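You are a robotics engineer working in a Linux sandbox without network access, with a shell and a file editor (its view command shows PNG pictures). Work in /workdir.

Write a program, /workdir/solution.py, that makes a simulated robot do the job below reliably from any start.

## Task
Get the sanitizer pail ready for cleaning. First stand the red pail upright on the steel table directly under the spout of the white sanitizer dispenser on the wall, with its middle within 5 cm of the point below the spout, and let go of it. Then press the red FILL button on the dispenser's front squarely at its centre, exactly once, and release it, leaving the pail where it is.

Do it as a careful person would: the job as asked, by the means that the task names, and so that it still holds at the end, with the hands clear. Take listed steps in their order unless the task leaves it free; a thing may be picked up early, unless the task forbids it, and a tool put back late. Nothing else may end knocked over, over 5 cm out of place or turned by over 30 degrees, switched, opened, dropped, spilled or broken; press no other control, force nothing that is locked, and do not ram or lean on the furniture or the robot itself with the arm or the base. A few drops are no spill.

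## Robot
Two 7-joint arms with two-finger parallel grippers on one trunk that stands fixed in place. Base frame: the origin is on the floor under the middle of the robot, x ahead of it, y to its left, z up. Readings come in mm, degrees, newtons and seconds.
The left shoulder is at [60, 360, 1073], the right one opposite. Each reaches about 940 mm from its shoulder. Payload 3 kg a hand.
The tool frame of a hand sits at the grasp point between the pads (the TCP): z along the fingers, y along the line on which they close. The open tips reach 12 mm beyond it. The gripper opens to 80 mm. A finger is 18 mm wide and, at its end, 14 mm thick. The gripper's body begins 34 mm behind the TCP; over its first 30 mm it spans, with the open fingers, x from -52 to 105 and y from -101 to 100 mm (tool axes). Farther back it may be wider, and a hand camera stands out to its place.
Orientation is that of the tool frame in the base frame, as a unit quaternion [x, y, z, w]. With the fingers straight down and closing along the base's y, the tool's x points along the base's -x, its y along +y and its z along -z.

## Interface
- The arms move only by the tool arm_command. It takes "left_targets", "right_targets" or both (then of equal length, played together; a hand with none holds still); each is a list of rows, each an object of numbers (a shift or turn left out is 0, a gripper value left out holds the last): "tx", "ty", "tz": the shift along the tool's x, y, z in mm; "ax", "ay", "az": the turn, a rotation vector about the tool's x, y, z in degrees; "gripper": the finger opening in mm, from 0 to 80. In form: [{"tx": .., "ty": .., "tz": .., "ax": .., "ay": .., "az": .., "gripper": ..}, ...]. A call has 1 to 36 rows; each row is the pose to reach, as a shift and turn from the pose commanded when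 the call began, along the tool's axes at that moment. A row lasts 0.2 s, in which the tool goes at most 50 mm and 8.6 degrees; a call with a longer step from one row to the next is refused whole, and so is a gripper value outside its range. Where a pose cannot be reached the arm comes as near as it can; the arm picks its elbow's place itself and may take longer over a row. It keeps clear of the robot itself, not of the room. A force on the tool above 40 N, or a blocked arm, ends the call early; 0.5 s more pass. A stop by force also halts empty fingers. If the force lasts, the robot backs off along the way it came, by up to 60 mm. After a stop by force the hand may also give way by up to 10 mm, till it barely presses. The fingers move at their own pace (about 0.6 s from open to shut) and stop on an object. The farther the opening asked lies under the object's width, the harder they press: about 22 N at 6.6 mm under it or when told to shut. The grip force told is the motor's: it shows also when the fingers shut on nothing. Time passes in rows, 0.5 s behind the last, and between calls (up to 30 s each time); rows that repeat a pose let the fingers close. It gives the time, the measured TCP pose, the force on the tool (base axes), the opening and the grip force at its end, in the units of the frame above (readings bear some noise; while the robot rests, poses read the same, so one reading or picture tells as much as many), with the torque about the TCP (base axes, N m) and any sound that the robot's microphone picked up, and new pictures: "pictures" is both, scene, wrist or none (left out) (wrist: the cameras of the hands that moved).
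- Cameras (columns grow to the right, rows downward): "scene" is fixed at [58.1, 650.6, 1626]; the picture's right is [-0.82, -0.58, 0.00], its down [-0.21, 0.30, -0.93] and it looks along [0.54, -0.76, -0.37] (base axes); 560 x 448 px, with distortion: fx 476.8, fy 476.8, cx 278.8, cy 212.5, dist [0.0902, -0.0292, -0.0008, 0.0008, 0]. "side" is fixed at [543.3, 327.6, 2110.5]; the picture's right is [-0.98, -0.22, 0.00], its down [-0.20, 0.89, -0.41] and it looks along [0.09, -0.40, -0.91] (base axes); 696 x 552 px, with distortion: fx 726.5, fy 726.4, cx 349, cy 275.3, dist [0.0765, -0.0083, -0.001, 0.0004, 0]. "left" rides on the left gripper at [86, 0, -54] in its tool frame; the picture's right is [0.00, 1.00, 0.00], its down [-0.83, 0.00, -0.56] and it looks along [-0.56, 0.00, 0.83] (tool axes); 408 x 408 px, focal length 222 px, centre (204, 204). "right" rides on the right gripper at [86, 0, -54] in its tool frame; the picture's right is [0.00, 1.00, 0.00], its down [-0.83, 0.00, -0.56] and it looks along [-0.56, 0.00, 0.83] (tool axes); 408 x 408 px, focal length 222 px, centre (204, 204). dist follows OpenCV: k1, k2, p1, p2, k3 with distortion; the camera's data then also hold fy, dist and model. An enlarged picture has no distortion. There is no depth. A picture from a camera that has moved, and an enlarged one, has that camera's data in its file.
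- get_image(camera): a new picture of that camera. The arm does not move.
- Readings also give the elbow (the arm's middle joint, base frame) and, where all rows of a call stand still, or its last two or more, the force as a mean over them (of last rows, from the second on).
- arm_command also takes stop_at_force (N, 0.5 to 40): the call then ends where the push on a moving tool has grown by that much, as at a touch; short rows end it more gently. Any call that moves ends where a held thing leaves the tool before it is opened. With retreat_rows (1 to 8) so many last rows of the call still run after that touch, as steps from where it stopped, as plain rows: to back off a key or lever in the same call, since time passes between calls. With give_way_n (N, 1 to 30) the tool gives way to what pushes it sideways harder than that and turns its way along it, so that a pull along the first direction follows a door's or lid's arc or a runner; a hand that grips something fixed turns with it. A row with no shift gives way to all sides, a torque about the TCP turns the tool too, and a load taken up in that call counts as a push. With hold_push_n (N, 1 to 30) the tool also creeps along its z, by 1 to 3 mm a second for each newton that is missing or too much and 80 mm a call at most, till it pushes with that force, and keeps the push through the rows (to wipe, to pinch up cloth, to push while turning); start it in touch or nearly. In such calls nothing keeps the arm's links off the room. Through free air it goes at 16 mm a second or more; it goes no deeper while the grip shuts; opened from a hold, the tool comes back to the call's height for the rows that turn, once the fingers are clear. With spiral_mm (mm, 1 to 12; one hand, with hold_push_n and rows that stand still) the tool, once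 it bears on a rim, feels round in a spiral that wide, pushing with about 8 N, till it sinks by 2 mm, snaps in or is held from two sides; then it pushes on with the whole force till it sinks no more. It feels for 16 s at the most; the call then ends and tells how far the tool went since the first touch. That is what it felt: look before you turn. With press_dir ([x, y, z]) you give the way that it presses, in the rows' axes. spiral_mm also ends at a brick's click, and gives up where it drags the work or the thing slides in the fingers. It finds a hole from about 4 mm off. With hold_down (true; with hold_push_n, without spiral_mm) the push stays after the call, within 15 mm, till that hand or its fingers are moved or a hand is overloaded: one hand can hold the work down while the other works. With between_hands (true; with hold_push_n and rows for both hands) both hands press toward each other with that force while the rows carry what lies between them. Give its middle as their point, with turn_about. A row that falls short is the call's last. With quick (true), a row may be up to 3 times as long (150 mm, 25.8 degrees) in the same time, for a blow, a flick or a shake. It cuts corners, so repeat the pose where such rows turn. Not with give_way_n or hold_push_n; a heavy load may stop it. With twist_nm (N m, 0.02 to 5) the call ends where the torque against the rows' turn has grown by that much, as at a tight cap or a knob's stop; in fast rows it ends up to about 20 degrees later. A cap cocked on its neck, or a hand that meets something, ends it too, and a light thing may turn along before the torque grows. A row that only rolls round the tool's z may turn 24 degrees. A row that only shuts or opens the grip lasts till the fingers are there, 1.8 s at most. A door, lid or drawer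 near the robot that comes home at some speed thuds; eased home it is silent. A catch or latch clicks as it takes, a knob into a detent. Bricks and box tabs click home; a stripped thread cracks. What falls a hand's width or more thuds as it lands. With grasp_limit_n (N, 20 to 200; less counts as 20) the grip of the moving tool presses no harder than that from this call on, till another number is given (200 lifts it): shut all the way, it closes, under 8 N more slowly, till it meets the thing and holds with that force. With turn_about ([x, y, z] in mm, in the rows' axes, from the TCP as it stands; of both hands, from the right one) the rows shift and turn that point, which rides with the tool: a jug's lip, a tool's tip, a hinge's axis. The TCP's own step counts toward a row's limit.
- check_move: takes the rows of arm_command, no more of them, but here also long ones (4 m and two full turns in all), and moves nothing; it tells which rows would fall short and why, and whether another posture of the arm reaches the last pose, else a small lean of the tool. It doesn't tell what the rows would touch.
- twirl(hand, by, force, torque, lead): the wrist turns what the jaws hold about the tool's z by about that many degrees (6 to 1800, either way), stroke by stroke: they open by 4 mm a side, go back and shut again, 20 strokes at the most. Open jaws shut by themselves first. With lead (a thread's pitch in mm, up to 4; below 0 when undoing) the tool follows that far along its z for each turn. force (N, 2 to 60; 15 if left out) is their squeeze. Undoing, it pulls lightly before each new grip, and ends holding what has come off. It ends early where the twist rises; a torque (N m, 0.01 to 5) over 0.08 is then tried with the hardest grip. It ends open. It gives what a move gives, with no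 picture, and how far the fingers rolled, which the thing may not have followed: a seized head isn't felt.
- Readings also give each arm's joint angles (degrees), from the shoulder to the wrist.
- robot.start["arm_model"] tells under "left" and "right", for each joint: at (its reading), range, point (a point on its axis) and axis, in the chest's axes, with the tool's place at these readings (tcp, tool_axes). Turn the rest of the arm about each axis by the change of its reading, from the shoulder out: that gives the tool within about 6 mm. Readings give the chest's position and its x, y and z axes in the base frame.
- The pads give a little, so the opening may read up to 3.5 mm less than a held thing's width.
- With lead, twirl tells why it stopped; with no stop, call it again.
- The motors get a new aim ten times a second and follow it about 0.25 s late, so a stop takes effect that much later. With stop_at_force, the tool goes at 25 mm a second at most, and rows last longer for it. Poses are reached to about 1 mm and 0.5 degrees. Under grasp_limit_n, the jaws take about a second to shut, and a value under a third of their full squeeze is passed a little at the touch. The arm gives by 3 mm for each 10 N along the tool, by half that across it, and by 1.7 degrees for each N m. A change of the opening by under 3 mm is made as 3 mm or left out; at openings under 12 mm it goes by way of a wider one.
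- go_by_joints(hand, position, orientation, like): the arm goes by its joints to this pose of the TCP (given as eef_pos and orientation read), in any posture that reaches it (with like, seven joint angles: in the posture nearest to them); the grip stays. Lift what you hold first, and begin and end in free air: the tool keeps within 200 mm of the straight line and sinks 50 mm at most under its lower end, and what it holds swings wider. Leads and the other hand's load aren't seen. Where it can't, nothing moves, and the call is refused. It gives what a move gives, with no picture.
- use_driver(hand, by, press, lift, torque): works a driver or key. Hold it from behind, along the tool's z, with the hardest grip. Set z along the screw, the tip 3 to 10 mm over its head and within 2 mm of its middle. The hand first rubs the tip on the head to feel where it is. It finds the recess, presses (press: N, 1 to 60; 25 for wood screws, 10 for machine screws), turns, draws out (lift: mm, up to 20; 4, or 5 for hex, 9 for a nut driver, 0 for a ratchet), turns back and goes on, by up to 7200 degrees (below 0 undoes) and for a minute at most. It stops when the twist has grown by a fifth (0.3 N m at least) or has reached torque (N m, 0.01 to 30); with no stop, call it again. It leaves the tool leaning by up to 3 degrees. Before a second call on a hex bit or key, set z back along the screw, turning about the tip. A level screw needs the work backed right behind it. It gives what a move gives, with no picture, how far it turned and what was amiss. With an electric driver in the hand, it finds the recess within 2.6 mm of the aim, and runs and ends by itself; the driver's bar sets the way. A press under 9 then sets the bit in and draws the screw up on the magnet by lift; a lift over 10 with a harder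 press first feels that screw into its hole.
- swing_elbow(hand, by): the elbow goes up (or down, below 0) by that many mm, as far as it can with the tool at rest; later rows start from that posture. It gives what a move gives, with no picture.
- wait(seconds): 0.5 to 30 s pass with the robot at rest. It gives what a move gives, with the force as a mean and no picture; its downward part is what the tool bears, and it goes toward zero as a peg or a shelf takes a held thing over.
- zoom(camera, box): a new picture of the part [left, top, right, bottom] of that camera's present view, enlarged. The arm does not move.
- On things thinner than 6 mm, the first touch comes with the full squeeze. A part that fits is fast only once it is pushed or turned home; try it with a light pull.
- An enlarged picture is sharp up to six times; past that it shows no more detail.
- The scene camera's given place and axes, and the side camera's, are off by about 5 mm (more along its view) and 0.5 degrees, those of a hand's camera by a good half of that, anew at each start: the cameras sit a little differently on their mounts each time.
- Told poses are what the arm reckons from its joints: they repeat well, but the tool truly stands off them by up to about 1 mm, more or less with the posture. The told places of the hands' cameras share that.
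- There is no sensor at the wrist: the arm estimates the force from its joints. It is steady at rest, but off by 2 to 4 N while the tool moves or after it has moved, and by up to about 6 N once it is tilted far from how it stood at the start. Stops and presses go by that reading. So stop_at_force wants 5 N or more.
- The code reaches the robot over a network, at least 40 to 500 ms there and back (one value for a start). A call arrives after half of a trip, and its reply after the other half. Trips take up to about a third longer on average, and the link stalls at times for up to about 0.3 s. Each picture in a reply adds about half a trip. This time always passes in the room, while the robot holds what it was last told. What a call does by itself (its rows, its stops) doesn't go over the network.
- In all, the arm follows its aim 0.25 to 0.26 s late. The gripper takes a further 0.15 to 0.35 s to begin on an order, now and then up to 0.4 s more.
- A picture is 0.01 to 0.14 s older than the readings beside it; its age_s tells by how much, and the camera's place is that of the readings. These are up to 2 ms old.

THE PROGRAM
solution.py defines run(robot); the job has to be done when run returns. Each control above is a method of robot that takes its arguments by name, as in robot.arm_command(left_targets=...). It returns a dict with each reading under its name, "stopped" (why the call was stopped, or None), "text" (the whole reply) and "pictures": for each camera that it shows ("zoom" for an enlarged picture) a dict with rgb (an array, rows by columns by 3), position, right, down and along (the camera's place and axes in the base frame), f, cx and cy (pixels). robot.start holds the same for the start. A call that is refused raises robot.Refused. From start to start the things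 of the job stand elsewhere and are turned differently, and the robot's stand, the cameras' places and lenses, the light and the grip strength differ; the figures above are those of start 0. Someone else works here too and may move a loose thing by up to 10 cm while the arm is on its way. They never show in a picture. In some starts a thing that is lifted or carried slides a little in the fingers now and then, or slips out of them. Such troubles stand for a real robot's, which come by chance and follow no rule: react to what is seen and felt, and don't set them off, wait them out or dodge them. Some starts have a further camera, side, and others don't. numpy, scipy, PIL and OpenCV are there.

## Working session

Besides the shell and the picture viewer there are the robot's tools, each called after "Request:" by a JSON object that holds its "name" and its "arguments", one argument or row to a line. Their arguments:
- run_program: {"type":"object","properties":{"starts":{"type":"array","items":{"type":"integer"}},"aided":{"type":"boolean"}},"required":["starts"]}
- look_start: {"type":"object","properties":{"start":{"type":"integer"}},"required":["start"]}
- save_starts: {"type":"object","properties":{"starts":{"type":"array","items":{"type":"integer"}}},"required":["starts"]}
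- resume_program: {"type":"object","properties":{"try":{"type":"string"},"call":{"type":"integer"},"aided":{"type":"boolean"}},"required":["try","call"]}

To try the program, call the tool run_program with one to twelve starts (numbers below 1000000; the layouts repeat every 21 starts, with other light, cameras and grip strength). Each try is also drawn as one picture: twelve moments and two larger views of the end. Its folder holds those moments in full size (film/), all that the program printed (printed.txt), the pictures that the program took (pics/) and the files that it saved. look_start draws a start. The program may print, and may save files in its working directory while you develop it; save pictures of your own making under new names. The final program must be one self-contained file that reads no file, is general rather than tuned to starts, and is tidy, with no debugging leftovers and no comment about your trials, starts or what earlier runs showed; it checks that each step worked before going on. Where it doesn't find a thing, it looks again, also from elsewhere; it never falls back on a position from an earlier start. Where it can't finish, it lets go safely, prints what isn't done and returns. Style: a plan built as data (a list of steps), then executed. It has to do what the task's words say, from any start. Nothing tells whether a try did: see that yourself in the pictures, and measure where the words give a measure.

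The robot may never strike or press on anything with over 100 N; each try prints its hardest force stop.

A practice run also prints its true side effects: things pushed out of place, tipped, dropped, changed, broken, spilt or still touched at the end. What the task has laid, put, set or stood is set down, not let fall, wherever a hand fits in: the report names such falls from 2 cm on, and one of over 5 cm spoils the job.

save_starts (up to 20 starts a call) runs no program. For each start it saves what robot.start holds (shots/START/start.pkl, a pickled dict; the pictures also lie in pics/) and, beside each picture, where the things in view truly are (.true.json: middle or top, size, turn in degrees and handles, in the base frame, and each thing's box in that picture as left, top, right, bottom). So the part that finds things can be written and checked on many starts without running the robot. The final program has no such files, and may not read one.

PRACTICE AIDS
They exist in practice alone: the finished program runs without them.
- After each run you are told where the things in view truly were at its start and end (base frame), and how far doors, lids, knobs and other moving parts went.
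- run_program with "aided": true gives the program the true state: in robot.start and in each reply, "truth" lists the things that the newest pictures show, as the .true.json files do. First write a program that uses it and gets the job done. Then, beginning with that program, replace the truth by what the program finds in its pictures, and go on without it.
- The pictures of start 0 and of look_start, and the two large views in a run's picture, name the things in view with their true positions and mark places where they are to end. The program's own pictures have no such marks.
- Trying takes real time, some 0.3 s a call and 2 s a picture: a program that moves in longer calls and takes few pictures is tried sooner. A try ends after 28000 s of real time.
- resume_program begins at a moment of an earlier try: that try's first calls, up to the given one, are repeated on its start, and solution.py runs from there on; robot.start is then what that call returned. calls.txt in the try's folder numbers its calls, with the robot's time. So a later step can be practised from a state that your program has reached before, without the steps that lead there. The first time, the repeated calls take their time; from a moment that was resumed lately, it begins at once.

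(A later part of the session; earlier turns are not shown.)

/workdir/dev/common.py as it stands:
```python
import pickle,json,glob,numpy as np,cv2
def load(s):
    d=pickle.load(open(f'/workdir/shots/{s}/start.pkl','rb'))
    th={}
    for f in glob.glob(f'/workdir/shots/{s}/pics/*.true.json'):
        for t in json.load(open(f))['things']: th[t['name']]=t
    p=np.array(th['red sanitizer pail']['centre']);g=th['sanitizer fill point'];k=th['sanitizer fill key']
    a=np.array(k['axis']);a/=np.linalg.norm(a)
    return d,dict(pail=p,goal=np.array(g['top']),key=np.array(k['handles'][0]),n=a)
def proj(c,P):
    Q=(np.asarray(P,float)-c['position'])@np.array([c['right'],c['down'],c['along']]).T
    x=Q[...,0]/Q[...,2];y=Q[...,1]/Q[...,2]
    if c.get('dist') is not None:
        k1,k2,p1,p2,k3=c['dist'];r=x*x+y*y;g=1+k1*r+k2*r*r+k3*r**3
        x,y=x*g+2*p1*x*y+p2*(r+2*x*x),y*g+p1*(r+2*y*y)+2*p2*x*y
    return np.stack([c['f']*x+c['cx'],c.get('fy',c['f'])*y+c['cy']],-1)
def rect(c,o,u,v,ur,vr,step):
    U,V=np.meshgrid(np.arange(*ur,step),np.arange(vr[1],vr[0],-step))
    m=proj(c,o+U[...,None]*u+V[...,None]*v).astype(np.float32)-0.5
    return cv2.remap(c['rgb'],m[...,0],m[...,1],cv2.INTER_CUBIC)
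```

View /workdir/runs/008_start3/film.png

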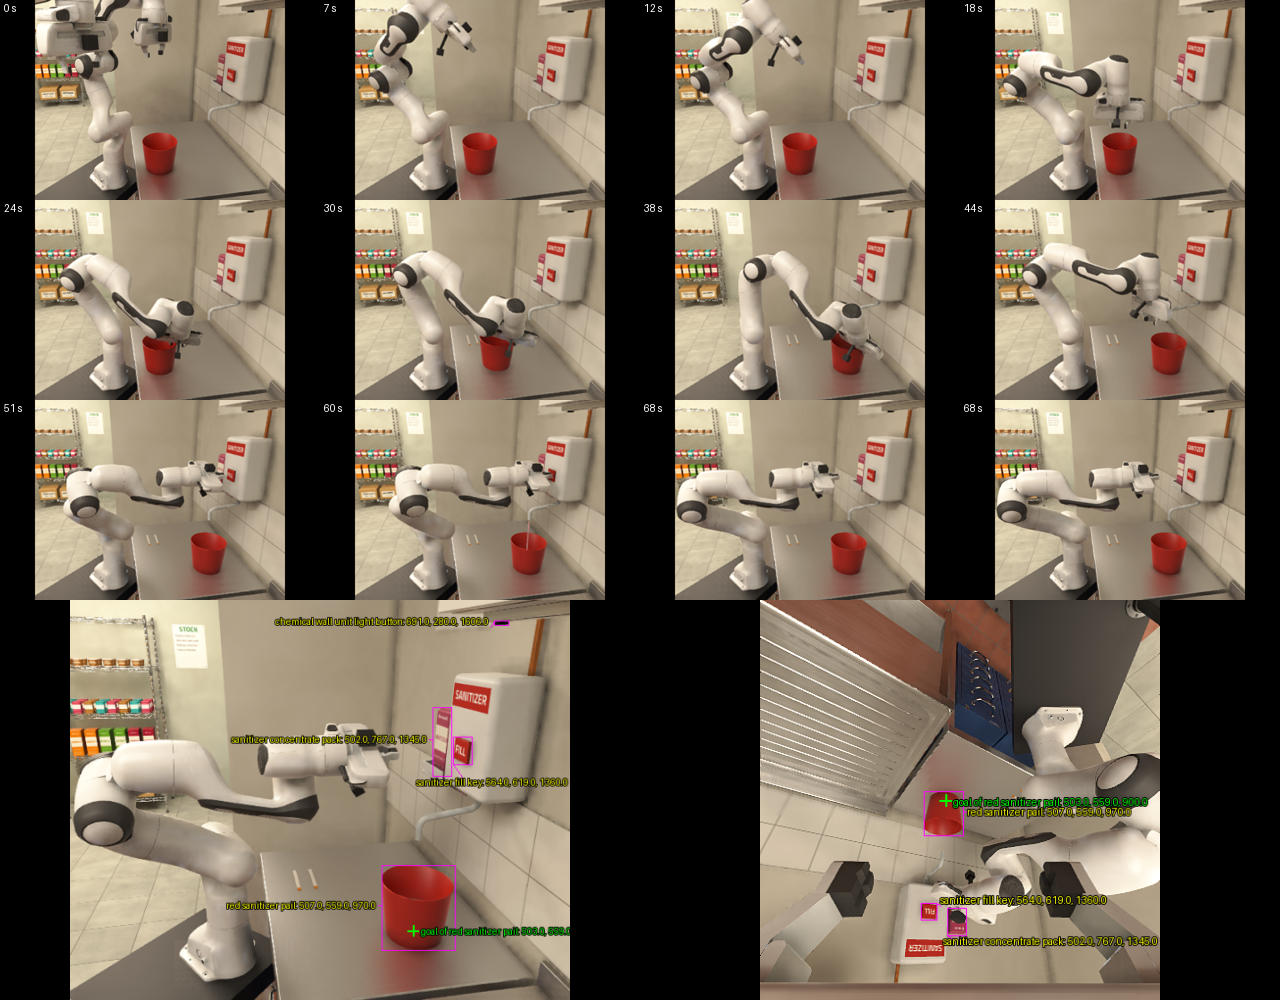

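Request:
{"name": "run_program", "arguments": {
  "starts": [108,123,144,165,186,207,112,133,125,146,117,138]
}}

```text
start 108: the program ran to its end; ended at 85 s after 64 calls; force stops 0; side effects: none; picture: runs/009_start108/film.png
truly, at the start (base frame, mm): red sanitizer pail middle [316.0, 422.0, 970.0], turned 80.0 degrees; sanitizer fill point top [503.0, 559.0, 900.0], turned 135.0 degrees; sanitizer fill key middle [564.0, 619.0, 1360.0], slid to -0.0 (shut 0.0, open 4.0); chemical wall unit light button middle [691.0, 280.0, 1606.0], slid to -0.0 (shut 0.0, open 2.0)
truly, at the end (base frame, mm): red sanitizer pail middle [505.0, 557.0, 970.0], turned 30.0 degrees; sanitizer fill point top [503.0, 559.0, 900.0], turned 135.0 degrees; sanitizer fill key middle [564.0, 619.0, 1360.0], slid to -0.0 (shut 0.0, open 4.0); sanitizer concentrate pack middle [502.0, 767.0, 1345.0], turned -45.0 degrees; chemical wall unit light button middle [691.0, 280.0, 1606.0], slid to -0.0 (shut 0.0, open 2.0)
truly, parts that move: sanitizer fill key slides from 0 (shut) to 4 (open) mm: -0 at the start, -0 to 3.9 on the way, -0 at the end; chemical wall unit light button slides from 0 (shut) to 2 (open) mm: -0 at the start, -0 to -0 on the way, -0 at the end
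carry the pail under the spout: the pail has slid down in the fingers
Done: the pail stands 2 mm from the point under the spout, and FILL was pressed once.

start 123: the program ran to its end; ended at 77 s after 46 calls; force stops 0; side effects: none; picture: runs/009_start123/film.png
truly, at the start (base frame, mm): red sanitizer pail middle [386.0, 371.0, 970.0], turned 59.0 degrees; sanitizer fill point top [552.0, 513.0, 900.0], turned 128.0 degrees; sanitizer fill key middle [619.0, 566.0, 1360.0], slid to -0.0 (shut 0.0, open 4.0)
truly, at the end (base frame, mm): red sanitizer pail middle [551.0, 507.0, 970.0], turned 31.0 degrees; sanitizer fill point top [552.0, 513.0, 900.0], turned 128.0 degrees; sanitizer fill key middle [619.0, 566.0, 1360.0], slid to -0.0 (shut 0.0, open 4.0); sanitizer concentrate pack middle [575.0, 720.0, 1345.0], turned -52.0 degrees
truly, parts that move: sanitizer fill key slides from 0 (shut) to 4 (open) mm: -0 at the start, -0 to 4 on the way, -0 at the end
Done: the pail stands 5 mm from the point under the spout, and FILL was pressed once.

start 144: the program ran to its end; ended at 67 s after 46 calls; force stops 0; side effects: none; picture: runs/009_start144/film.png
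truly, at the start (base frame, mm): red sanitizer pail middle [387.0, 371.0, 970.0], turned 59.0 degrees; sanitizer fill point top [552.0, 513.0, 900.0], turned 128.0 degrees; sanitizer fill key middle [619.0, 566.0, 1360.0], slid to -0.0 (shut 0.0, open 4.0)
truly, at the end (base frame, mm): red sanitizer pail middle [552.0, 511.0, 970.0], turned 28.0 degrees; sanitizer fill point top [552.0, 513.0, 900.0], turned 128.0 degrees; sanitizer fill key middle [619.0, 566.0, 1360.0], slid to -0.0 (shut 0.0, open 4.0); sanitizer concentrate pack middle [575.0, 720.0, 1345.0], turned -52.0 degrees
truly, parts that move: sanitizer fill key slides from 0 (shut) to 4 (open) mm: -0 at the start, -0 to 3.7 on the way, -0 at the end
Done: the pail stands 1 mm from the point under the spout, and FILL was pressed once.

start 165: the program ran to its end; ended at 78 s after 46 calls; force stops 0; side effects: none; picture: runs/009_start165/film.png
truly, at the start (base frame, mm): red sanitizer pail middle [386.0, 371.0, 970.0], turned 59.0 degrees; sanitizer fill point top [552.0, 513.0, 900.0], turned 128.0 degrees; sanitizer fill key middle [619.0, 566.0, 1360.0], slid to -0.0 (shut 0.0, open 4.0)
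truly, at the end (base frame, mm): red sanitizer pail middle [550.0, 509.0, 970.0], turned 34.0 degrees; sanitizer fill point top [552.0, 513.0, 900.0], turned 128.0 degrees; sanitizer fill key middle [619.0, 566.0, 1360.0], slid to -0.0 (shut 0.0, open 4.0); sanitizer concentrate pack middle [575.0, 720.0, 1345.0], turned -52.0 degrees
truly, parts that move: sanitizer fill key slides from 0 (shut) to 4 (open) mm: -0 at the start, -0 to 3.9 on the way, -0 at the end
Done: the pail stands 7 mm from the point under the spout, and FILL was pressed once.

start 186: the program ran to its end; ended at 62 s after 46 calls; force stops 0; side effects: none; picture: runs/009_start186/film.png
truly, at the start (base frame, mm): red sanitizer pail middle [387.0, 371.0, 970.0], turned 59.0 degrees; sanitizer fill point top [552.0, 513.0, 900.0], turned 128.0 degrees; sanitizer fill key middle [619.0, 566.0, 1360.0], slid to -0.0 (shut 0.0, open 4.0); chemical wall unit light button middle [705.0, 213.0, 1606.0], slid to -0.0 (shut 0.0, open 2.0)
truly, at the end (base frame, mm): red sanitizer pail middle [549.0, 504.0, 970.0], turned 34.0 degrees; sanitizer fill point top [552.0, 513.0, 900.0], turned 128.0 degrees; sanitizer fill key middle [619.0, 566.0, 1360.0], slid to -0.0 (shut 0.0, open 4.0); sanitizer concentrate pack middle [575.0, 720.0, 1345.0], turned -52.0 degrees; chemical wall unit light button middle [705.0, 213.0, 1606.0], slid to -0.0 (shut 0.0, open 2.0)
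truly, parts that move: sanitizer fill key slides from 0 (shut) to 4 (open) mm: -0 at the start, -0 to 4 on the way, -0 at the end; chemical wall unit light button slides from 0 (shut) to 2 (open) mm: -0 at the start, -0 to -0 on the way, -0 at the end
Done: the pail stands 8 mm from the point under the spout, and FILL was pressed once.

start 207: the program ran to its end; ended at 64 s after 46 calls; force stops 0; side effects: none; picture: runs/009_start207/film.png
truly, at the start (base frame, mm): red sanitizer pail middle [387.0, 371.0, 970.0], turned 59.0 degrees; sanitizer fill point top [552.0, 513.0, 900.0], turned 128.0 degrees; sanitizer fill key middle [619.0, 566.0, 1360.0], slid to -0.0 (shut 0.0, open 4.0); chemical wall unit light button middle [705.0, 213.0, 1606.0], slid to -0.0 (shut 0.0, open 2.0)
truly, at the end (base frame, mm): red sanitizer pail middle [557.0, 514.0, 970.0], turned 28.0 degrees; sanitizer fill point top [552.0, 513.0, 900.0], turned 128.0 degrees; sanitizer fill key middle [619.0, 566.0, 1360.0], slid to -0.0 (shut 0.0, open 4.0); sanitizer concentrate pack middle [575.0, 720.0, 1345.0], turned -52.0 degrees; chemical wall unit light button middle [705.0, 213.0, 1606.0], slid to -0.0 (shut 0.0, open 2.0)
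truly, parts that move: sanitizer fill key slides from 0 (shut) to 4 (open) mm: -0 at the start, -0 to 3.1 on the way, -0 at the end; chemical wall unit light button slides from 0 (shut) to 2 (open) mm: -0 at the start, -0 to -0 on the way, -0 at the end
Done: the pail stands 3 mm from the point under the spout, and FILL was pressed once.

start 112: the program ran to its end; ended at 71 s after 46 calls; force stops 0; side effects: none; picture: runs/009_start112/film.png
truly, at the start (base frame, mm): red sanitizer pail middle [453.0, 293.0, 970.0], turned -142.0 degrees; sanitizer fill point top [570.0, 507.0, 900.0], turned 132.0 degrees; sanitizer fill key middle [633.0, 564.0, 1360.0], slid to -0.0 (shut 0.0, open 4.0)
truly, at the end (base frame, mm): red sanitizer pail middle [573.0, 504.0, 970.0], turned -153.0 degrees; sanitizer fill point top [570.0, 507.0, 900.0], turned 132.0 degrees; sanitizer fill key middle [633.0, 564.0, 1360.0], slid to -0.0 (shut 0.0, open 4.0); sanitizer concentrate pack middle [579.0, 714.0, 1345.0], turned -48.0 degrees; chemical wall unit light button middle [742.0, 218.0, 1606.0], slid to -0.0 (shut 0.0, open 2.0)
truly, parts that move: sanitizer fill key slides from 0 (shut) to 4 (open) mm: -0 at the start, -0 to 3.4 on the way, -0 at the end; chemical wall unit light button slides from 0 (shut) to 2 (open) mm: -0 at the start, -0 to -0 on the way, -0 at the end
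Done: the pail stands 7 mm from the point under the spout, and FILL was pressed once.

start 133: the program ran to its end; ended at 62 s after 46 calls; force stops 0; side effects: none; picture: runs/009_start133/film.png
truly, at the start (base frame, mm): red sanitizer pail middle [453.0, 293.0, 970.0], turned -142.0 degrees; sanitizer fill point top [570.0, 507.0, 900.0], turned 132.0 degrees; sanitizer fill key middle [633.0, 564.0, 1360.0], slid to -0.0 (shut 0.0, open 4.0); sanitizer concentrate pack middle [579.0, 714.0, 1345.0], turned -48.0 degrees
truly, at the end (base frame, mm): red sanitizer pail middle [568.0, 499.0, 970.0], turned -156.0 degrees; sanitizer fill point top [570.0, 507.0, 900.0], turned 132.0 degrees; sanitizer fill key middle [633.0, 564.0, 1360.0], slid to -0.0 (shut 0.0, open 4.0); sanitizer concentrate pack middle [579.0, 714.0, 1345.0], turned -48.0 degrees
truly, parts that move: sanitizer fill key slides from 0 (shut) to 4 (open) mm: -0 at the start, -0 to 4 on the way, -0 at the end
Done: the pail stands 3 mm from the point under the spout, and FILL was pressed once.

start 125: the program ran to its end; ended at 62 s after 46 calls; force stops 0; side effects: none; picture: runs/009_start125/film.png
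truly, at the start (base frame, mm): red sanitizer pail middle [447.0, 421.0, 970.0], turned -113.0 degrees; sanitizer fill point top [520.0, 623.0, 900.0], turned 141.0 degrees; sanitizer fill key middle [574.0, 689.0, 1360.0], slid to -0.0 (shut 0.0, open 4.0)
truly, at the end (base frame, mm): red sanitizer pail middle [524.0, 626.0, 970.0], turned -133.0 degrees; sanitizer fill point top [520.0, 623.0, 900.0], turned 141.0 degrees; sanitizer fill key middle [574.0, 689.0, 1360.0], slid to -0.0 (shut 0.0, open 4.0); sanitizer concentrate pack middle [497.0, 829.0, 1345.0], turned -39.0 degrees
truly, parts that move: sanitizer fill key slides from 0 (shut) to 4 (open) mm: -0 at the start, -0 to 3.4 on the way, -0 at the end
Done: the pail stands 8 mm from the point under the spout, and FILL was pressed once.

start 146: the program ran to its end; ended at 61 s after 46 calls; force stops 0; side effects: none; picture: runs/009_start146/film.png
truly, at the start (base frame, mm): red sanitizer pail middle [447.0, 421.0, 970.0], turned -113.0 degrees; sanitizer fill point top [520.0, 623.0, 900.0], turned 141.0 degrees; sanitizer fill key middle [574.0, 689.0, 1360.0], slid to -0.0 (shut 0.0, open 4.0)
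truly, at the end (base frame, mm): red sanitizer pail middle [523.0, 621.0, 970.0], turned -127.0 degrees; sanitizer fill point top [520.0, 623.0, 900.0], turned 141.0 degrees; sanitizer fill key middle [574.0, 689.0, 1360.0], slid to -0.0 (shut 0.0, open 4.0); sanitizer concentrate pack middle [498.0, 829.0, 1345.0], turned -39.0 degrees
truly, parts that move: sanitizer fill key slides from 0 (shut) to 4 (open) mm: -0 at the start, -0 to 3.7 on the way, -0 at the end
Done: the pail stands 1 mm from the point under the spout, and FILL was pressed once.

start 117: the program ran to its end; ended at 70 s after 46 calls; force stops 0; side effects: none; picture: runs/009_start117/film.png
truly, at the start (base frame, mm): red sanitizer pail middle [566.0, 342.0, 970.0], turned -94.0 degrees; sanitizer fill point top [649.0, 505.0, 900.0], turned 129.0 degrees; sanitizer fill key middle [716.0, 558.0, 1360.0], slid to -0.0 (shut 0.0, open 4.0)
truly, at the end (base frame, mm): red sanitizer pail middle [654.0, 507.0, 970.0], turned -97.0 degrees; sanitizer fill point top [649.0, 505.0, 900.0], turned 129.0 degrees; sanitizer fill key middle [716.0, 558.0, 1360.0], slid to -0.0 (shut 0.0, open 4.0); sanitizer concentrate pack middle [671.0, 711.0, 1345.0], turned -51.0 degrees; chemical wall unit light button middle [804.0, 206.0, 1606.0], slid to -0.0 (shut 0.0, open 2.0)
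truly, parts that move: sanitizer fill key slides from 0 (shut) to 4 (open) mm: -0 at the start, -0 to 3.8 on the way, -0 at the end; chemical wall unit light button slides from 0 (shut) to 2 (open) mm: -0 at the start, -0 to -0 on the way, -0 at the end
Done: the pail stands 5 mm from the point under the spout, and FILL was pressed once.

start 138: the program ran to its end; ended at 74 s after 46 calls; force stops 0; side effects: none; picture: runs/009_start138/film.png
truly, at the start (base frame, mm): red sanitizer pail middle [566.0, 342.0, 970.0], turned -94.0 degrees; sanitizer fill point top [649.0, 505.0, 900.0], turned 129.0 degrees; sanitizer fill key middle [716.0, 558.0, 1360.0], slid to -0.0 (shut 0.0, open 4.0)
truly, at the end (base frame, mm): red sanitizer pail middle [650.0, 504.0, 970.0], turned -96.0 degrees; sanitizer fill point top [649.0, 505.0, 900.0], turned 129.0 degrees; sanitizer fill key middle [716.0, 558.0, 1360.0], slid to -0.0 (shut 0.0, open 4.0); sanitizer concentrate pack middle [671.0, 711.0, 1345.0], turned -51.0 degrees; chemical wall unit light button middle [804.0, 206.0, 1606.0], slid to -0.0 (shut 0.0, open 2.0)
truly, parts that move: sanitizer fill key slides from 0 (shut) to 4 (open) mm: -0 at the start, -0 to 4 on the way, -0 at the end; chemical wall unit light button slides from 0 (shut) to 2 (open) mm: -0 at the start, -0 to -0 on the way, -0 at the end
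Done: the pail stands 5 mm from the point under the spout, and FILL was pressed once.
```

```bash
cd /workdir && cat > dev/summ2.py <<'EOF'
import sys,re,glob,numpy as np
sys.path.insert(0,'/workdir/dev')
from common import load
T={s:load(s)[1] for s in range(21)}
num=lambda t:np.array([float(x) for x in re.findall(r'-?\d+\.?\d*(?:e-?\d+)?',t)])
for run in sys.argv[1:]:
  for d in sorted(glob.glob('/workdir/runs/%s_start*'%run),key=lambda d:int(d.split('start')[1])):
    s=int(d.split('start')[1]);t=T[s%21]
    try: L=[l[7:].strip() for l in open(d+'/debug.txt') if l.startswith('RESULT')]
    except FileNotFoundError: continue
    g=lambda k:[l[len(k):].strip() for l in L if l.startswith(k+' ')]
    n=t['n'];B=np.array([n,np.cross([0,0,1],n),[0,0,1]])
    sv=g('survey');out=[d.split('/')[-1],'L%d'%(s%21),'surveys',len(sv)]
    out+=['sc',[ '/'.join(x.split()[:2]) for x in g('spout')]]
    if sv and 'None' not in sv[-1]:
        out+=['spout',(B@(num(sv[-1].split('spout')[1])-t['goal']))[:2].round(0),'brg',round(num(sv[-1])[3]-np.degrees(np.arctan2(n[1],n[0])),1)]
    if g('key'): out+=['key',g('key')[-1].split()[0][0],(B@(num(g('key')[-1])-t['key'])).round(1)]
    sp=[x for x in g('spot')]
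    out+=['spots',[('None' if 'None' in x else int(np.linalg.norm((num(x)-t['pail'])[:2]))) for x in sp]]
    out+=['sag',[int(-num(x)[2]) for x in g('held') if -num(x)[2]>5],'snd',[x.split('heard: ')[1] for x in g('heard')],'strokes',len(g('stroke'))]
    print(*out)
EOF
python3 dev/summ2.py 006 007 008 009
```

```text
006_start1 L1 surveys 1 sc ['0.296/0.146'] spout [ 1. -1.] brg -0.1 key T [ 1.   0.7 -0.6] spots [6, 0, 241] sag [] snd [] strokes 1
006_start2 L2 surveys 1 sc ['0.338/0.175'] spout [-1. -1.] brg 0.2 key T [ 2.2 -2.   1.9] spots [6, 4, 241] sag [] snd [] strokes 1
006_start4 L4 surveys 1 sc ['0.459/0.155'] spout [2. 1.] brg 0.1 key T [ 1.6 -0.6  0.8] spots [5, 0, 235] sag [] snd [] strokes 1
006_start5 L5 surveys 1 sc ['0.463/0.157'] spout [-4.  0.] brg 0.2 key T [2.6 2.1 0.3] spots [6, 1, 215] sag [] snd [] strokes 1
006_start6 L6 surveys 1 sc ['0.37/0.161'] spout [2. 5.] brg 0.1 key T [2.9 2.  3.1] spots [8, 2, 251] sag [] snd [] strokes 1
006_start7 L7 surveys 1 sc ['0.334/0.207'] spout [-3.  0.] brg -0.1 key T [1.7 2.2 1.2] spots [6, 0, 234] sag [] snd [] strokes 1
006_start10 L10 surveys 1 sc ['0.428/0.182'] spout [-1.  3.] brg 0.2 spots [3, 2, 184] sag [] snd [] strokes 0
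007_start8 L8 surveys 1 sc ['0.436/0.156'] spout [ 1. -1.] brg -0.0 key T [ 2.1 -0.4  3.1] spots [7, 3, 204] sag [] snd [] strokes 1
007_start9 L9 surveys 1 sc ['0.329/0.167'] spout [2. 1.] brg -0.4 key T [1.8 1.3 1.8] spots [4, 2, 244] sag [] snd [] strokes 1
007_start10 L10 surveys 1 sc ['0.409/0.158'] spout [1. 1.] brg 0.1 key T [1.6 0.1 0.2] spots [3, 2, 185] sag [] snd [] strokes 1
007_start11 L11 surveys 1 sc ['0.299/0.119'] spout [-3. -1.] brg -0.1 key T [1.6 0.3 0.8] spots [3, 1, 199] sag [] snd [] strokes 1
007_start12 L12 surveys 1 sc ['0.367/0.202'] spout [5. 5.] brg 0.4 key T [1.3 1.6 0.7] spots [14, 4, 191] sag [10, 10, 11] snd [] strokes 1
007_start13 L13 surveys 1 sc ['0.467/0.152'] spout [-4. -1.] brg 0.5 key T [ 1.4  0.  -0.9] spots [1, 2, 207] sag [17] snd [] strokes 1
007_start14 L14 surveys 1 sc ['0.373/0.162'] spout [-4. -2.] brg 0.0 key T [ 0.4 -1.2  0.3] spots [3, 1, 227] sag [7, 7, 7] snd [] strokes 1Traceback (most recent call last):
  File "/workdir/dev/summ2.py", line 19, in <module>
    out+=['spots',[('None' if 'None' in x else int(np.linalg.norm((num(x)-t['pail'])[:2]))) for x in sp]]
                                                                   ~~~~~~^~~~~~~~~~
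ValueError: operands could not be broadcast together with shapes (6,) (3,) 
```

```bash
cd /workdir && sed -i 's/(?:e-?\\d+)?/(?:e[-+]?\\d+)?/' dev/summ2.py && python3 dev/summ2.py 008 009 | sed 's/_start/ /; s/surveys/sv/; s/strokes/st/'
```

```text
008 0 L0 sv 1 sc ['0.397/0.25'] spout [-6.  0.] brg 0.2 key T [-0.6  2.   0.9] spots [5, 1, 208] sag [] snd ['click'] st 1
008 3 L3 sv 1 sc ['0.372/0.156'] spout [-2. -2.] brg -0.2 key T [ 1.1 -1.1  1.3] spots [10, 4, 237] sag [] snd ['click'] st 1
008 15 L15 sv 1 sc ['0.397/0.178'] spout [-4. -0.] brg -0.3 key T [1.2 1.2 0.5] spots [6, 1, 86, 82, 97, 92, 250] sag [10, 17, 16] snd ['click'] st 1
008 16 L16 sv 1 sc ['0.369/0.196'] spout [3. 0.] brg -0.0 key T [2.4 2.3 0.3] spots [7, 2, 201] sag [] snd ['click'] st 1
008 17 L17 sv 1 sc ['0.383/0.138'] spout [1. 2.] brg 1.1 key T [4.2 2.1 1.1] spots [1, 0, 184] sag [17] snd ['click'] st 1
008 18 L18 sv 1 sc ['0.377/0.19'] spout [-1. -1.] brg -0.2 key T [ 1.9 -1.4  2.3] spots [10, 4, 218] sag [] snd ['click'] st 1
008 19 L19 sv 1 sc ['0.38/0.169'] spout [-7.  8.] brg -0.3 key T [2.  2.1 0.3] spots [6, 0, 223] sag [] snd ['click'] st 1
008 20 L20 sv 1 sc ['0.308/0.183'] spout [-1.  0.] brg 0.8 key T [ 2.3 -1.7  1.1] spots [8, 2, 219] sag [] snd ['click'] st 1
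009 108 L3 sv 1 sc ['0.409/0.205'] spout [3. 2.] brg 0.2 key T [ 0.8 -0.4  3.1] spots [11, 5, 24, 15, 235] sag [13] snd ['click'] st 1
009 112 L7 sv 1 sc ['0.337/0.21'] spout [ 7. -0.] brg 0.0 key T [2.8 1.1 0.6] spots [4, 0, 243] sag [] snd ['click'] st 1
009 117 L12 sv 1 sc ['0.458/0.247'] spout [ 1. -1.] brg -0.1 key T [1.9 0.1 1.5] spots [7, 2, 186] sag [5, 5] snd ['click'] st 1
009 123 L18 sv 1 sc ['0.375/0.163'] spout [-2. -1.] brg -0.1 key T [ 0.7 -1.2  1. ] spots [7, 2, 213] sag [] snd ['click'] st 1
009 125 L20 sv 1 sc ['0.431/0.206'] spout [1. 1.] brg 0.1 key T [ 0.6 -2.2  2. ] spots [13, 3, 222] sag [] snd ['click'] st 1
009 133 L7 sv 1 sc ['0.43/0.152'] spout [-1. -1.] brg 0.2 key T [-0.2 -2.5  2.4] spots [11, 5, 241] sag [] snd ['click'] st 1
009 138 L12 sv 1 sc ['0.426/0.191'] spout [-1.  2.] brg 0.3 key T [ 1.8 -0.3  1. ] spots [8, 3, 185] sag [] snd ['click'] st 1
009 144 L18 sv 1 sc ['0.334/0.146'] spout [1. 1.] brg -0.2 key T [ 1.8 -1.   2.4] spots [15, 2, 220] sag [] snd ['click'] st 1
009 146 L20 sv 1 sc ['0.296/0.132'] spout [ 0. -1.] brg 0.2 key T [ 1.2  0.9 -0.3] spots [7, 1, 214] sag [] snd ['click'] st 1
009 165 L18 sv 1 sc ['0.519/0.2'] spout [1. 2.] brg 0.2 key T [1.6 0.7 0.5] spots [3, 0, 213] sag [] snd ['click'] st 1
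009 186 L18 sv 1 sc ['0.337/0.119'] spout [-3. -1.] brg 0.4 key T [-2.  -0.1  0.8] spots [4, 1, 209] sag [] snd ['click'] st 1
009 207 L18 sv 1 sc ['0.452/0.235'] spout [5. 0.] brg 0.4 key T [ 1.3 -2.3  1.8] spots [8, 3, 225] sag [] snd ['click'] st 1
```

Request:
{"name": "run_program", "arguments": {
  "starts": [1000,1001,1002,1003,1004,1006,1008,1009,1010,1012,1017,1018]
}}

```text
start 1000: the program ran to its end; ended at 94 s after 65 calls; force stops 0; side effects: none; picture: runs/010_start1000/film.png
truly, at the start (base frame, mm): red sanitizer pail middle [572.0, -27.0, 970.0], turned 72.0 degrees; sanitizer fill point top [779.0, 50.0, 900.0], turned 90.0 degrees; sanitizer fill key middle [865.0, 51.0, 1360.0], slid to -0.0 (shut 0.0, open 4.0)
truly, at the end (base frame, mm): red sanitizer pail middle [775.0, 53.0, 970.0], turned 75.0 degrees; sanitizer fill point top [779.0, 50.0, 900.0], turned 90.0 degrees; sanitizer fill key middle [865.0, 51.0, 1360.0], slid to -0.0 (shut 0.0, open 4.0); sanitizer concentrate pack middle [925.0, 199.0, 1345.0], turned -90.0 degrees
truly, parts that move: sanitizer fill key slides from 0 (shut) to 4 (open) mm: -0 at the start, -0 to 3.6 on the way, -0 at the end
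carry the pail under the spout: the pail has slid down in the fingers
Done: the pail stands 3 mm from the point under the spout, and FILL was pressed once.

start 1001: the program ran to its end; ended at 108 s after 78 calls; force stops 1, the hardest at 40 N; side effects: none; picture: runs/010_start1001/film.png
truly, at the start (base frame, mm): red sanitizer pail middle [564.0, -45.0, 970.0], turned -146.0 degrees; sanitizer fill point top [771.0, 36.0, 900.0], turned 93.0 degrees; sanitizer fill key middle [856.0, 40.0, 1360.0], slid to -0.0 (shut 0.0, open 4.0)
truly, at the end (base frame, mm): red sanitizer pail middle [770.0, 43.0, 970.0], turned -132.0 degrees; sanitizer fill point top [771.0, 36.0, 900.0], turned 93.0 degrees; sanitizer fill key middle [856.0, 40.0, 1360.0], slid to -0.0 (shut 0.0, open 4.0); sanitizer concentrate pack middle [909.0, 191.0, 1345.0], turned -87.0 degrees; chemical wall unit light button middle [723.0, -297.0, 1606.0], slid to -0.0 (shut 0.0, open 2.0)
truly, parts that move: sanitizer fill key slides from 0 (shut) to 4 (open) mm: -0 at the start, -0 to 2.7 on the way, -0 at the end; chemical wall unit light button slides from 0 (shut) to 2 (open) mm: -0 at the start, -0 to -0 on the way, -0 at the end
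carry the pail under the spout: the pail has slid down in the fingers
carry the pail under the spout: the pail has slid down in the fingers
Done: the pail stands 5 mm from the point under the spout, and FILL was pressed once.

start 1002: the program ran to its end; ended at 68 s after 46 calls; force stops 0; side effects: none; picture: runs/010_start1002/film.png
truly, at the start (base frame, mm): red sanitizer pail middle [513.0, -7.0, 970.0], turned 52.0 degrees; sanitizer fill point top [762.0, 27.0, 900.0], turned 87.0 degrees; sanitizer fill key middle [847.0, 23.0, 1360.0], slid to -0.0 (shut 0.0, open 4.0); chemical wall unit light button middle [679.0, -299.0, 1606.0], slid to -0.0 (shut 0.0, open 2.0)
truly, at the end (base frame, mm): red sanitizer pail middle [773.0, 33.0, 970.0], turned 71.0 degrees; sanitizer fill point top [762.0, 27.0, 900.0], turned 87.0 degrees; sanitizer fill key middle [847.0, 23.0, 1360.0], slid to -0.0 (shut 0.0, open 4.0); sanitizer concentrate pack middle [915.0, 167.0, 1345.0], turned -93.0 degrees; chemical wall unit light button middle [679.0, -299.0, 1606.0], slid to -0.0 (shut 0.0, open 2.0)
truly, parts that move: sanitizer fill key slides from 0 (shut) to 4 (open) mm: -0 at the start, -0 to 3.3 on the way, -0 at the end; chemical wall unit light button slides from 0 (shut) to 2 (open) mm: -0 at the start, -0 to -0 on the way, -0 at the end
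Done: the pail stands 8 mm from the point under the spout, and FILL was pressed once.

start 1003: the program ran to its end; ended at 60 s after 46 calls; force stops 0; side effects: none; picture: runs/010_start1003/film.png
truly, at the start (base frame, mm): red sanitizer pail middle [644.0, 188.0, 970.0], turned -47.0 degrees; sanitizer fill point top [816.0, 98.0, 900.0], turned 94.0 degrees; sanitizer fill key middle [902.0, 104.0, 1360.0], slid to -0.0 (shut 0.0, open 4.0)
truly, at the end (base frame, mm): red sanitizer pail middle [824.0, 101.0, 970.0], turned -41.0 degrees; sanitizer fill point top [816.0, 98.0, 900.0], turned 94.0 degrees; sanitizer fill key middle [902.0, 104.0, 1360.0], slid to -0.0 (shut 0.0, open 4.0); sanitizer concentrate pack middle [952.0, 255.0, 1345.0], turned -86.0 degrees
truly, parts that move: sanitizer fill key slides from 0 (shut) to 4 (open) mm: -0 at the start, -0 to 3.5 on the way, -0 at the end
Done: the pail stands 8 mm from the point under the spout, and FILL was pressed once.

start 1004: the program ran to its end; ended at 77 s after 46 calls; force stops 0; side effects: none; picture: runs/010_start1004/film.png
truly, at the start (base frame, mm): red sanitizer pail middle [604.0, 24.0, 970.0], turned 34.0 degrees; sanitizer fill point top [775.0, 107.0, 900.0], turned 96.0 degrees; sanitizer fill key middle [860.0, 117.0, 1360.0], slid to -0.0 (shut 0.0, open 4.0)
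truly, at the end (base frame, mm): red sanitizer pail middle [777.0, 108.0, 970.0], turned 33.0 degrees; sanitizer fill point top [775.0, 107.0, 900.0], turned 96.0 degrees; sanitizer fill key middle [860.0, 117.0, 1360.0], slid to -0.0 (shut 0.0, open 4.0); sanitizer concentrate pack middle [904.0, 270.0, 1345.0], turned -84.0 degrees; chemical wall unit light button middle [747.0, -228.0, 1606.0], slid to -0.0 (shut 0.0, open 2.0)
truly, parts that move: sanitizer fill key slides from 0 (shut) to 4 (open) mm: -0 at the start, -0 to 3.7 on the way, -0 at the end; chemical wall unit light button slides from 0 (shut) to 2 (open) mm: -0 at the start, -0 to -0 on the way, -0 at the end
Done: the pail stands 3 mm from the point under the spout, and FILL was pressed once.

start 1006: the program ran to its end; ended at 85 s after 46 calls; force stops 0; side effects: none; picture: runs/010_start1006/film.png
truly, at the start (base frame, mm): red sanitizer pail middle [532.0, 39.0, 970.0], turned 84.0 degrees; sanitizer fill point top [748.0, 123.0, 900.0], turned 94.0 degrees; sanitizer fill key middle [833.0, 128.0, 1360.0], slid to -0.0 (shut 0.0, open 4.0); chemical wall unit light button middle [703.0, -210.0, 1606.0], slid to -0.0 (shut 0.0, open 2.0)
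truly, at the end (base frame, mm): red sanitizer pail middle [758.0, 122.0, 970.0], turned 108.0 degrees; sanitizer fill point top [748.0, 123.0, 900.0], turned 94.0 degrees; sanitizer fill key middle [833.0, 128.0, 1360.0], slid to -0.0 (shut 0.0, open 4.0); sanitizer concentrate pack middle [884.0, 280.0, 1345.0], turned -86.0 degrees; chemical wall unit light button middle [703.0, -210.0, 1606.0], slid to -0.0 (shut 0.0, open 2.0)
truly, parts that move: sanitizer fill key slides from 0 (shut) to 4 (open) mm: -0 at the start, -0 to 2.8 on the way, -0 at the end; chemical wall unit light button slides from 0 (shut) to 2 (open) mm: -0 at the start, -0 to -0 on the way, -0 at the end
Done: the pail stands 13 mm from the point under the spout, and FILL was pressed once.

start 1008: the program ran to its end; ended at 66 s after 46 calls; force stops 0; side effects: none; picture: runs/010_start1008/film.png
truly, at the start (base frame, mm): red sanitizer pail middle [562.0, -1.0, 970.0], turned 176.0 degrees; sanitizer fill point top [778.0, 6.0, 900.0], turned 92.0 degrees; sanitizer fill key middle [863.0, 8.0, 1360.0], slid to -0.0 (shut 0.0, open 4.0)
truly, at the end (base frame, mm): red sanitizer pail middle [776.0, 5.0, 970.0], turned 174.0 degrees; sanitizer fill point top [778.0, 6.0, 900.0], turned 92.0 degrees; sanitizer fill key middle [863.0, 8.0, 1360.0], slid to -0.0 (shut 0.0, open 4.0); sanitizer concentrate pack middle [919.0, 158.0, 1345.0], turned -88.0 degrees
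truly, parts that move: sanitizer fill key slides from 0 (shut) to 4 (open) mm: -0 at the start, -0 to 3.2 on the way, -0 at the end
Done: the pail stands 1 mm from the point under the spout, and FILL was pressed once.

start 1009: the program ran to its end; ended at 70 s after 48 calls; force stops 0; side effects: none; picture: runs/010_start1009/film.png
truly, at the start (base frame, mm): red sanitizer pail middle [540.0, -37.0, 970.0], turned -165.0 degrees; sanitizer fill point top [754.0, 59.0, 900.0], turned 94.0 degrees; sanitizer fill key middle [839.0, 64.0, 1360.0], slid to -0.0 (shut 0.0, open 4.0); chemical wall unit light button middle [710.0, -274.0, 1606.0], slid to -0.0 (shut 0.0, open 2.0)
truly, at the end (base frame, mm): red sanitizer pail middle [764.0, 63.0, 970.0], turned -161.0 degrees; sanitizer fill point top [754.0, 59.0, 900.0], turned 94.0 degrees; sanitizer fill key middle [839.0, 64.0, 1360.0], slid to -0.0 (shut 0.0, open 4.0); sanitizer concentrate pack middle [890.0, 216.0, 1345.0], turned -86.0 degrees; chemical wall unit light button middle [710.0, -274.0, 1606.0], slid to -0.0 (shut 0.0, open 2.0)
truly, parts that move: sanitizer fill key slides from 0 (shut) to 4 (open) mm: -0 at the start, -0 to 2.9 on the way, -0 at the end; chemical wall unit light button slides from 0 (shut) to 2 (open) mm: -0 at the start, -0 to -0 on the way, -0 at the end
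Done: the pail stands 6 mm from the point under the spout, and FILL was pressed once.

start 1010: the program ran to its end; ended at 62 s after 46 calls; force stops 0; side effects: none; picture: runs/010_start1010/film.png
truly, at the start (base frame, mm): red sanitizer pail middle [559.0, 47.0, 970.0], turned 167.0 degrees; sanitizer fill point top [762.0, 168.0, 900.0], turned 97.0 degrees; sanitizer fill key middle [847.0, 178.0, 1360.0], slid to -0.0 (shut 0.0, open 4.0)
truly, at the end (base frame, mm): red sanitizer pail middle [758.0, 166.0, 970.0], turned -175.0 degrees; sanitizer fill point top [762.0, 168.0, 900.0], turned 97.0 degrees; sanitizer fill key middle [847.0, 178.0, 1360.0], slid to -0.0 (shut 0.0, open 4.0); sanitizer concentrate pack middle [889.0, 332.0, 1345.0], turned -83.0 degrees
truly, parts that move: sanitizer fill key slides from 0 (shut) to 4 (open) mm: -0 at the start, -0 to 3.2 on the way, -0 at the end
Done: the pail stands 4 mm from the point under the spout, and FILL was pressed once.

start 1012: the program ran to its end; ended at 68 s after 46 calls; force stops 0; side effects: none; picture: runs/010_start1012/film.png
truly, at the start (base frame, mm): red sanitizer pail middle [571.0, 25.0, 970.0], turned -7.0 degrees; sanitizer fill point top [804.0, 51.0, 900.0], turned 89.0 degrees; sanitizer fill key middle [890.0, 49.0, 1360.0], slid to -0.0 (shut 0.0, open 4.0)
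truly, at the end (base frame, mm): red sanitizer pail middle [806.0, 54.0, 970.0], turned -6.0 degrees; sanitizer fill point top [804.0, 51.0, 900.0], turned 89.0 degrees; sanitizer fill key middle [890.0, 49.0, 1360.0], slid to -0.0 (shut 0.0, open 4.0); sanitizer concentrate pack middle [954.0, 196.0, 1345.0], turned -91.0 degrees; chemical wall unit light button middle [731.0, -277.0, 1606.0], slid to -0.0 (shut 0.0, open 2.0)
truly, parts that move: sanitizer fill key slides from 0 (shut) to 4 (open) mm: -0 at the start, -0 to 3.3 on the way, -0 at the end; chemical wall unit light button slides from 0 (shut) to 2 (open) mm: -0 at the start, -0 to -0 on the way, -0 at the end
Done: the pail stands 3 mm from the point under the spout, and FILL was pressed once.

start 1017: the program ran to its end; ended at 144 s after 117 calls; force stops 1, the hardest at 65 N; side effects: none; picture: runs/010_start1017/film.png
truly, at the start (base frame, mm): red sanitizer pail middle [409.0, -23.0, 970.0], turned 17.0 degrees; sanitizer fill point top [644.0, -63.0, 900.0], turned 96.0 degrees; sanitizer fill key middle [729.0, -54.0, 1360.0], slid to -0.0 (shut 0.0, open 4.0); chemical wall unit light button middle [614.0, -398.0, 1606.0], slid to -0.0 (shut 0.0, open 2.0)
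truly, at the end (base frame, mm): red sanitizer pail middle [641.0, -66.0, 970.0], turned 21.0 degrees; sanitizer fill point top [644.0, -63.0, 900.0], turned 96.0 degrees; sanitizer fill key middle [729.0, -54.0, 1360.0], slid to -0.0 (shut 0.0, open 4.0); sanitizer concentrate pack middle [773.0, 100.0, 1345.0], turned -84.0 degrees; chemical wall unit light button middle [614.0, -398.0, 1606.0], slid to -0.0 (shut 0.0, open 2.0)
truly, parts that move: sanitizer fill key slides from 0 (shut) to 4 (open) mm: -0 at the start, -0 to 3.4 on the way, -0 at the end; chemical wall unit light button slides from 0 (shut) to 2 (open) mm: -0 at the start, -0 to -0 on the way, -0 at the end
carry the pail under the spout: the pail has slid down in the fingers
carry the pail under the spout: the pail has slid down in the fingers
find the pail: stopped in row 4 (right hand): the force on the tool passed its limit at 65 N (the readings are from after the stop); the commanded pose is now the measured one
carry the pail under the spout: the pail has slid down in the fingers
Done: the pail stands 1 mm from the point under the spout, and FILL was pressed once.

start 1018: the program ran to its end; ended at 66 s after 49 calls; force stops 0; side effects: none; picture: runs/010_start1018/film.png
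truly, at the start (base frame, mm): red sanitizer pail middle [640.0, 66.0, 970.0], turned -19.0 degrees; sanitizer fill point top [810.0, 1.0, 900.0], turned 91.0 degrees; sanitizer fill key middle [895.0, 2.0, 1360.0], slid to -0.0 (shut 0.0, open 4.0)
truly, at the end (base frame, mm): red sanitizer pail middle [803.0, -4.0, 970.0], turned -14.0 degrees; sanitizer fill point top [810.0, 1.0, 900.0], turned 91.0 degrees; sanitizer fill key middle [895.0, 2.0, 1360.0], slid to -0.0 (shut 0.0, open 4.0); sanitizer concentrate pack middle [954.0, 151.0, 1345.0], turned -89.0 degrees; chemical wall unit light button middle [749.0, -330.0, 1606.0], slid to -0.0 (shut 0.0, open 2.0)
truly, parts that move: sanitizer fill key slides from 0 (shut) to 4 (open) mm: -0 at the start, -0 to 3.6 on the way, -0 at the end; chemical wall unit light button slides from 0 (shut) to 2 (open) mm: -0 at the start, -0 to -0 on the way, -0 at the end
Done: the pail stands 7 mm from the point under the spout, and FILL was pressed once.
```

```bash
cd /workdir && python3 dev/summ2.py 010 | sed 's/_start/ /; s/surveys/sv/; s/strokes/st/'; grep -v '^\.$' runs/010_start1017/debug.txt | awk '/65 N/{f=NR} {a[NR]=$0} END{for(i=f-22;i<=f+12;i++) print a[i]}' | sed 's/the commanded pose.*//; s/the force on the tool//' | cut -c1-220; echo; grep "40 N" runs/010_start1001/debug.txt | cut -c1-250
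```

```text
010 1000 L13 sv 1 sc ['0.419/0.16'] spout [-2.  0.] brg 0.1 key T [ 1.8 -0.8  2.3] spots [5, 0, 154, 149, 219] sag [17] snd ['click'] st 1
010 1001 L14 sv 1 sc ['0.311/0.179'] spout [-5.  5.] brg -0.9 key T [ 1.6  2.  -0.1] spots [6, 3, 82, 71, 92, 81, 222] sag [17, 16] snd ['click'] st 1
010 1002 L15 sv 1 sc ['0.442/0.213'] spout [3. 4.] brg -0.9 key T [3.1 3.1 0.5] spots [3, 3, 261] sag [] snd ['click'] st 1
010 1003 L16 sv 1 sc ['0.44/0.152'] spout [4. 1.] brg -0.4 key T [0.3 1.1 2.3] spots [14, 3, 203] sag [7, 7, 6] snd ['click'] st 1
010 1004 L17 sv 1 sc ['0.353/0.199'] spout [ 2. -1.] brg 0.6 key T [ 2.1 -0.4  1.4] spots [3, 0, 194] sag [] snd ['click'] st 1
010 1006 L19 sv 1 sc ['0.444/0.184'] spout [ 1. -4.] brg 0.1 key T [ 1.9 -2.5  3. ] spots [5, 4, 243] sag [] snd ['click'] st 1
010 1008 L0 sv 1 sc ['0.312/0.178'] spout [ 1. -1.] brg -0.8 key T [ 1.1 -0.8  1.6] spots [10, 3, 217] sag [13, 12, 12, 12] snd ['click'] st 1
010 1009 L1 sv 1 sc ['0.371/0.161'] spout [8. 1.] brg 0.2 key T [1.6 0.3 1. ] spots [9, 2, 247] sag [9, 10] snd ['click'] st 1
010 1010 L2 sv 1 sc ['0.387/0.202'] spout [-5. -4.] brg -0.3 key T [ 1.7 -0.4  1.6] spots [10, 3, 234] sag [] snd ['click'] st 1
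010 1012 L4 sv 1 sc ['0.385/0.143'] spout [2. 2.] brg 0.6 key T [0.8 0.1 2.4] spots [6, 3, 239] sag [] snd ['click'] st 1
010 1017 L9 sv 1 sc ['0.345/0.204'] spout [-1.  1.] brg 0.3 key T [2.2 2.8 2. ] spots [9, 3, 'None', 80, 74, 398, 'None', 192, 185, 224, 215, 237] sag [15, 14, 14] snd ['click'] st 1
010 1018 L10 sv 1 sc ['0.432/0.321'] spout [-6. -3.] brg 0.3 key T [2.3 1.5 1.9] spots [2, 6, 173] sag [] snd ['click'] st 1
move right 106.1 [630.0, -143.1, 1045.2] err [-0.   0.   0.5] F [1.1, 1.7, -3.0] w 2.9 q [-16.0, 2.9, 36.3, 131.3, -11.5, 16.1, 25.2] None
RESULT held [-1.5 -1.6  2.9] 2.9
move right 107.6 [637.6, -143.2, 1044.5] err [ 0.3  0.1 -0.2] F [0.8, 1.3, -1.2] w 2.9 q [-15.8, 4.3, 35.8, 129.9, -13.1, 16.5, 25.9] None
RESULT held [-1.7 -1.5  3.1] 2.9
move right 109.0 [644.4, -143.8, 1044.5] err [-0.3 -0.4 -0.2] F [-0.6, 1.2, -1.0] w 2.9 q [-15.6, 5.4, 35.3, 128.6, -14.2, 16.9, 26.4] None
RESULT held [-1.6 -1.9  3. ] 2.9
move right 110.4 [652.7, -143.5, 1045.2] err [0.7 0.  0.5] F [-1.5, 0.7, -1.2] w 2.9 q [-15.2, 6.8, 34.7, 126.9, -15.6, 17.4, 27.1] None
RESULT held [-1.4 -1.7  2.7] 2.9
move right 113.8 [652.3, -143.4, 1026.5] err [-0.4  0.1  2.8] F [1.2, 0.7, 1.6] w 2.9 q [-13.6, 8.8, 32.7, 127.6, -20.0, 15.0, 30.6] None
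fingers 44.2
move right 118.3 [622.9, -151.7, 1075.0] err [ 0.1  0.6 -3.1] F [-0.3, 0.9, -1.4] w 44.2 q [-15.8, -2.4, 36.1, 131.8, -1.8, 19.6, 17.3] None
move right 120.2 [514.8, -78.0, 1185.5] err [ 0.2 -1.2  0.5] F [0.3, 0.1, -2.3] w 44.2 q [-9.6, -11.1, 38.9, 112.7, 5.2, 70.3, 20.9] None
RESULT spot right [ 643.6  -62.8 1039.8]
check right every row is in reach
RESULT press 0.0 0.0 562
move right 124.2 [566.1, -68.1, 1361.5] err [ 1.2  0.9 -0.4] F [-1.1, 2.9, -2.7] w 0.0 q [-47.6, -47.1, 58.9, 132.7, -16.1, -17.6, 34.0] None
RESULT key True [ 726.9  -51.  1362. ]
move right 126.8 [684.4, -55.5, 1362.8] err [-0.7  0.2  0.8] F [-0.7, 2.9, -3.4] w 0.0 q [-76.9, -41.4, 80.7, 111.9, -14.0, -18.2, 34.2] None
move right 129.2 [707.5, -53.4, 1361.8] err [ 0.5 -0.1 -0.2] F [-1.4, 3.0, -3.6] w 0.0 q [-83.1, -41.0, 85.4, 107.2, -14.0, -17.6, 34.4] None
RESULT stayed left [ 2.6 -4.4  0. ] 0.8333333333333334
RESULT heard 136.1 heard: click
move right 136.1 [715.8, -52.8, 1361.8] err [-7.1 -1.3 -0.2] F [-3.5, 1.8, -3.8] w 0.0 q [-85.4, -40.9, 87.3, 105.3, -14.0, -17.2, 34.4] stopped in row 29 (right hand):  changed by as much as was asked; 
RESULT stroke ['clock: 136.1', 'heard: click', 'stops so far: 1, the hardest at 65 N', "stopped in row 29 (right hand):  changed by as much as was asked; 
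move right 139.2 [567.0, -69.2, 1362.6] err [ 1.1 -0.2  0.6] F [0.2, 3.2, -2.6] w 0.0 q [-47.3, -46.4, 59.2, 132.6, -13.7, -17.4, 31.4] None
RESULT stayed left [ 2.5 -4.1  0.1] 0.9











move left 99.4 [842.4, 41.2, 1360.5] err [-7.1 -0.9  0.6] F [-3.6, 1.0, 0.3] w 0.0 q [21.6, 31.0, 1.8, 61.3, -96.3, 25.4, 76.3] stopped in row 28 (left hand): the force on the tool passed its limit at 40 N (the readings are from after the stop); the 
RESULT stroke ['clock: 99.4', 'heard: click', 'stops so far: 1, the hardest at 40 N', 'stopped in row 28 (left hand): the force on the tool passed its limit at 40 N (the readings are from after the stop); the commanded pose is now the measured one'] 
```

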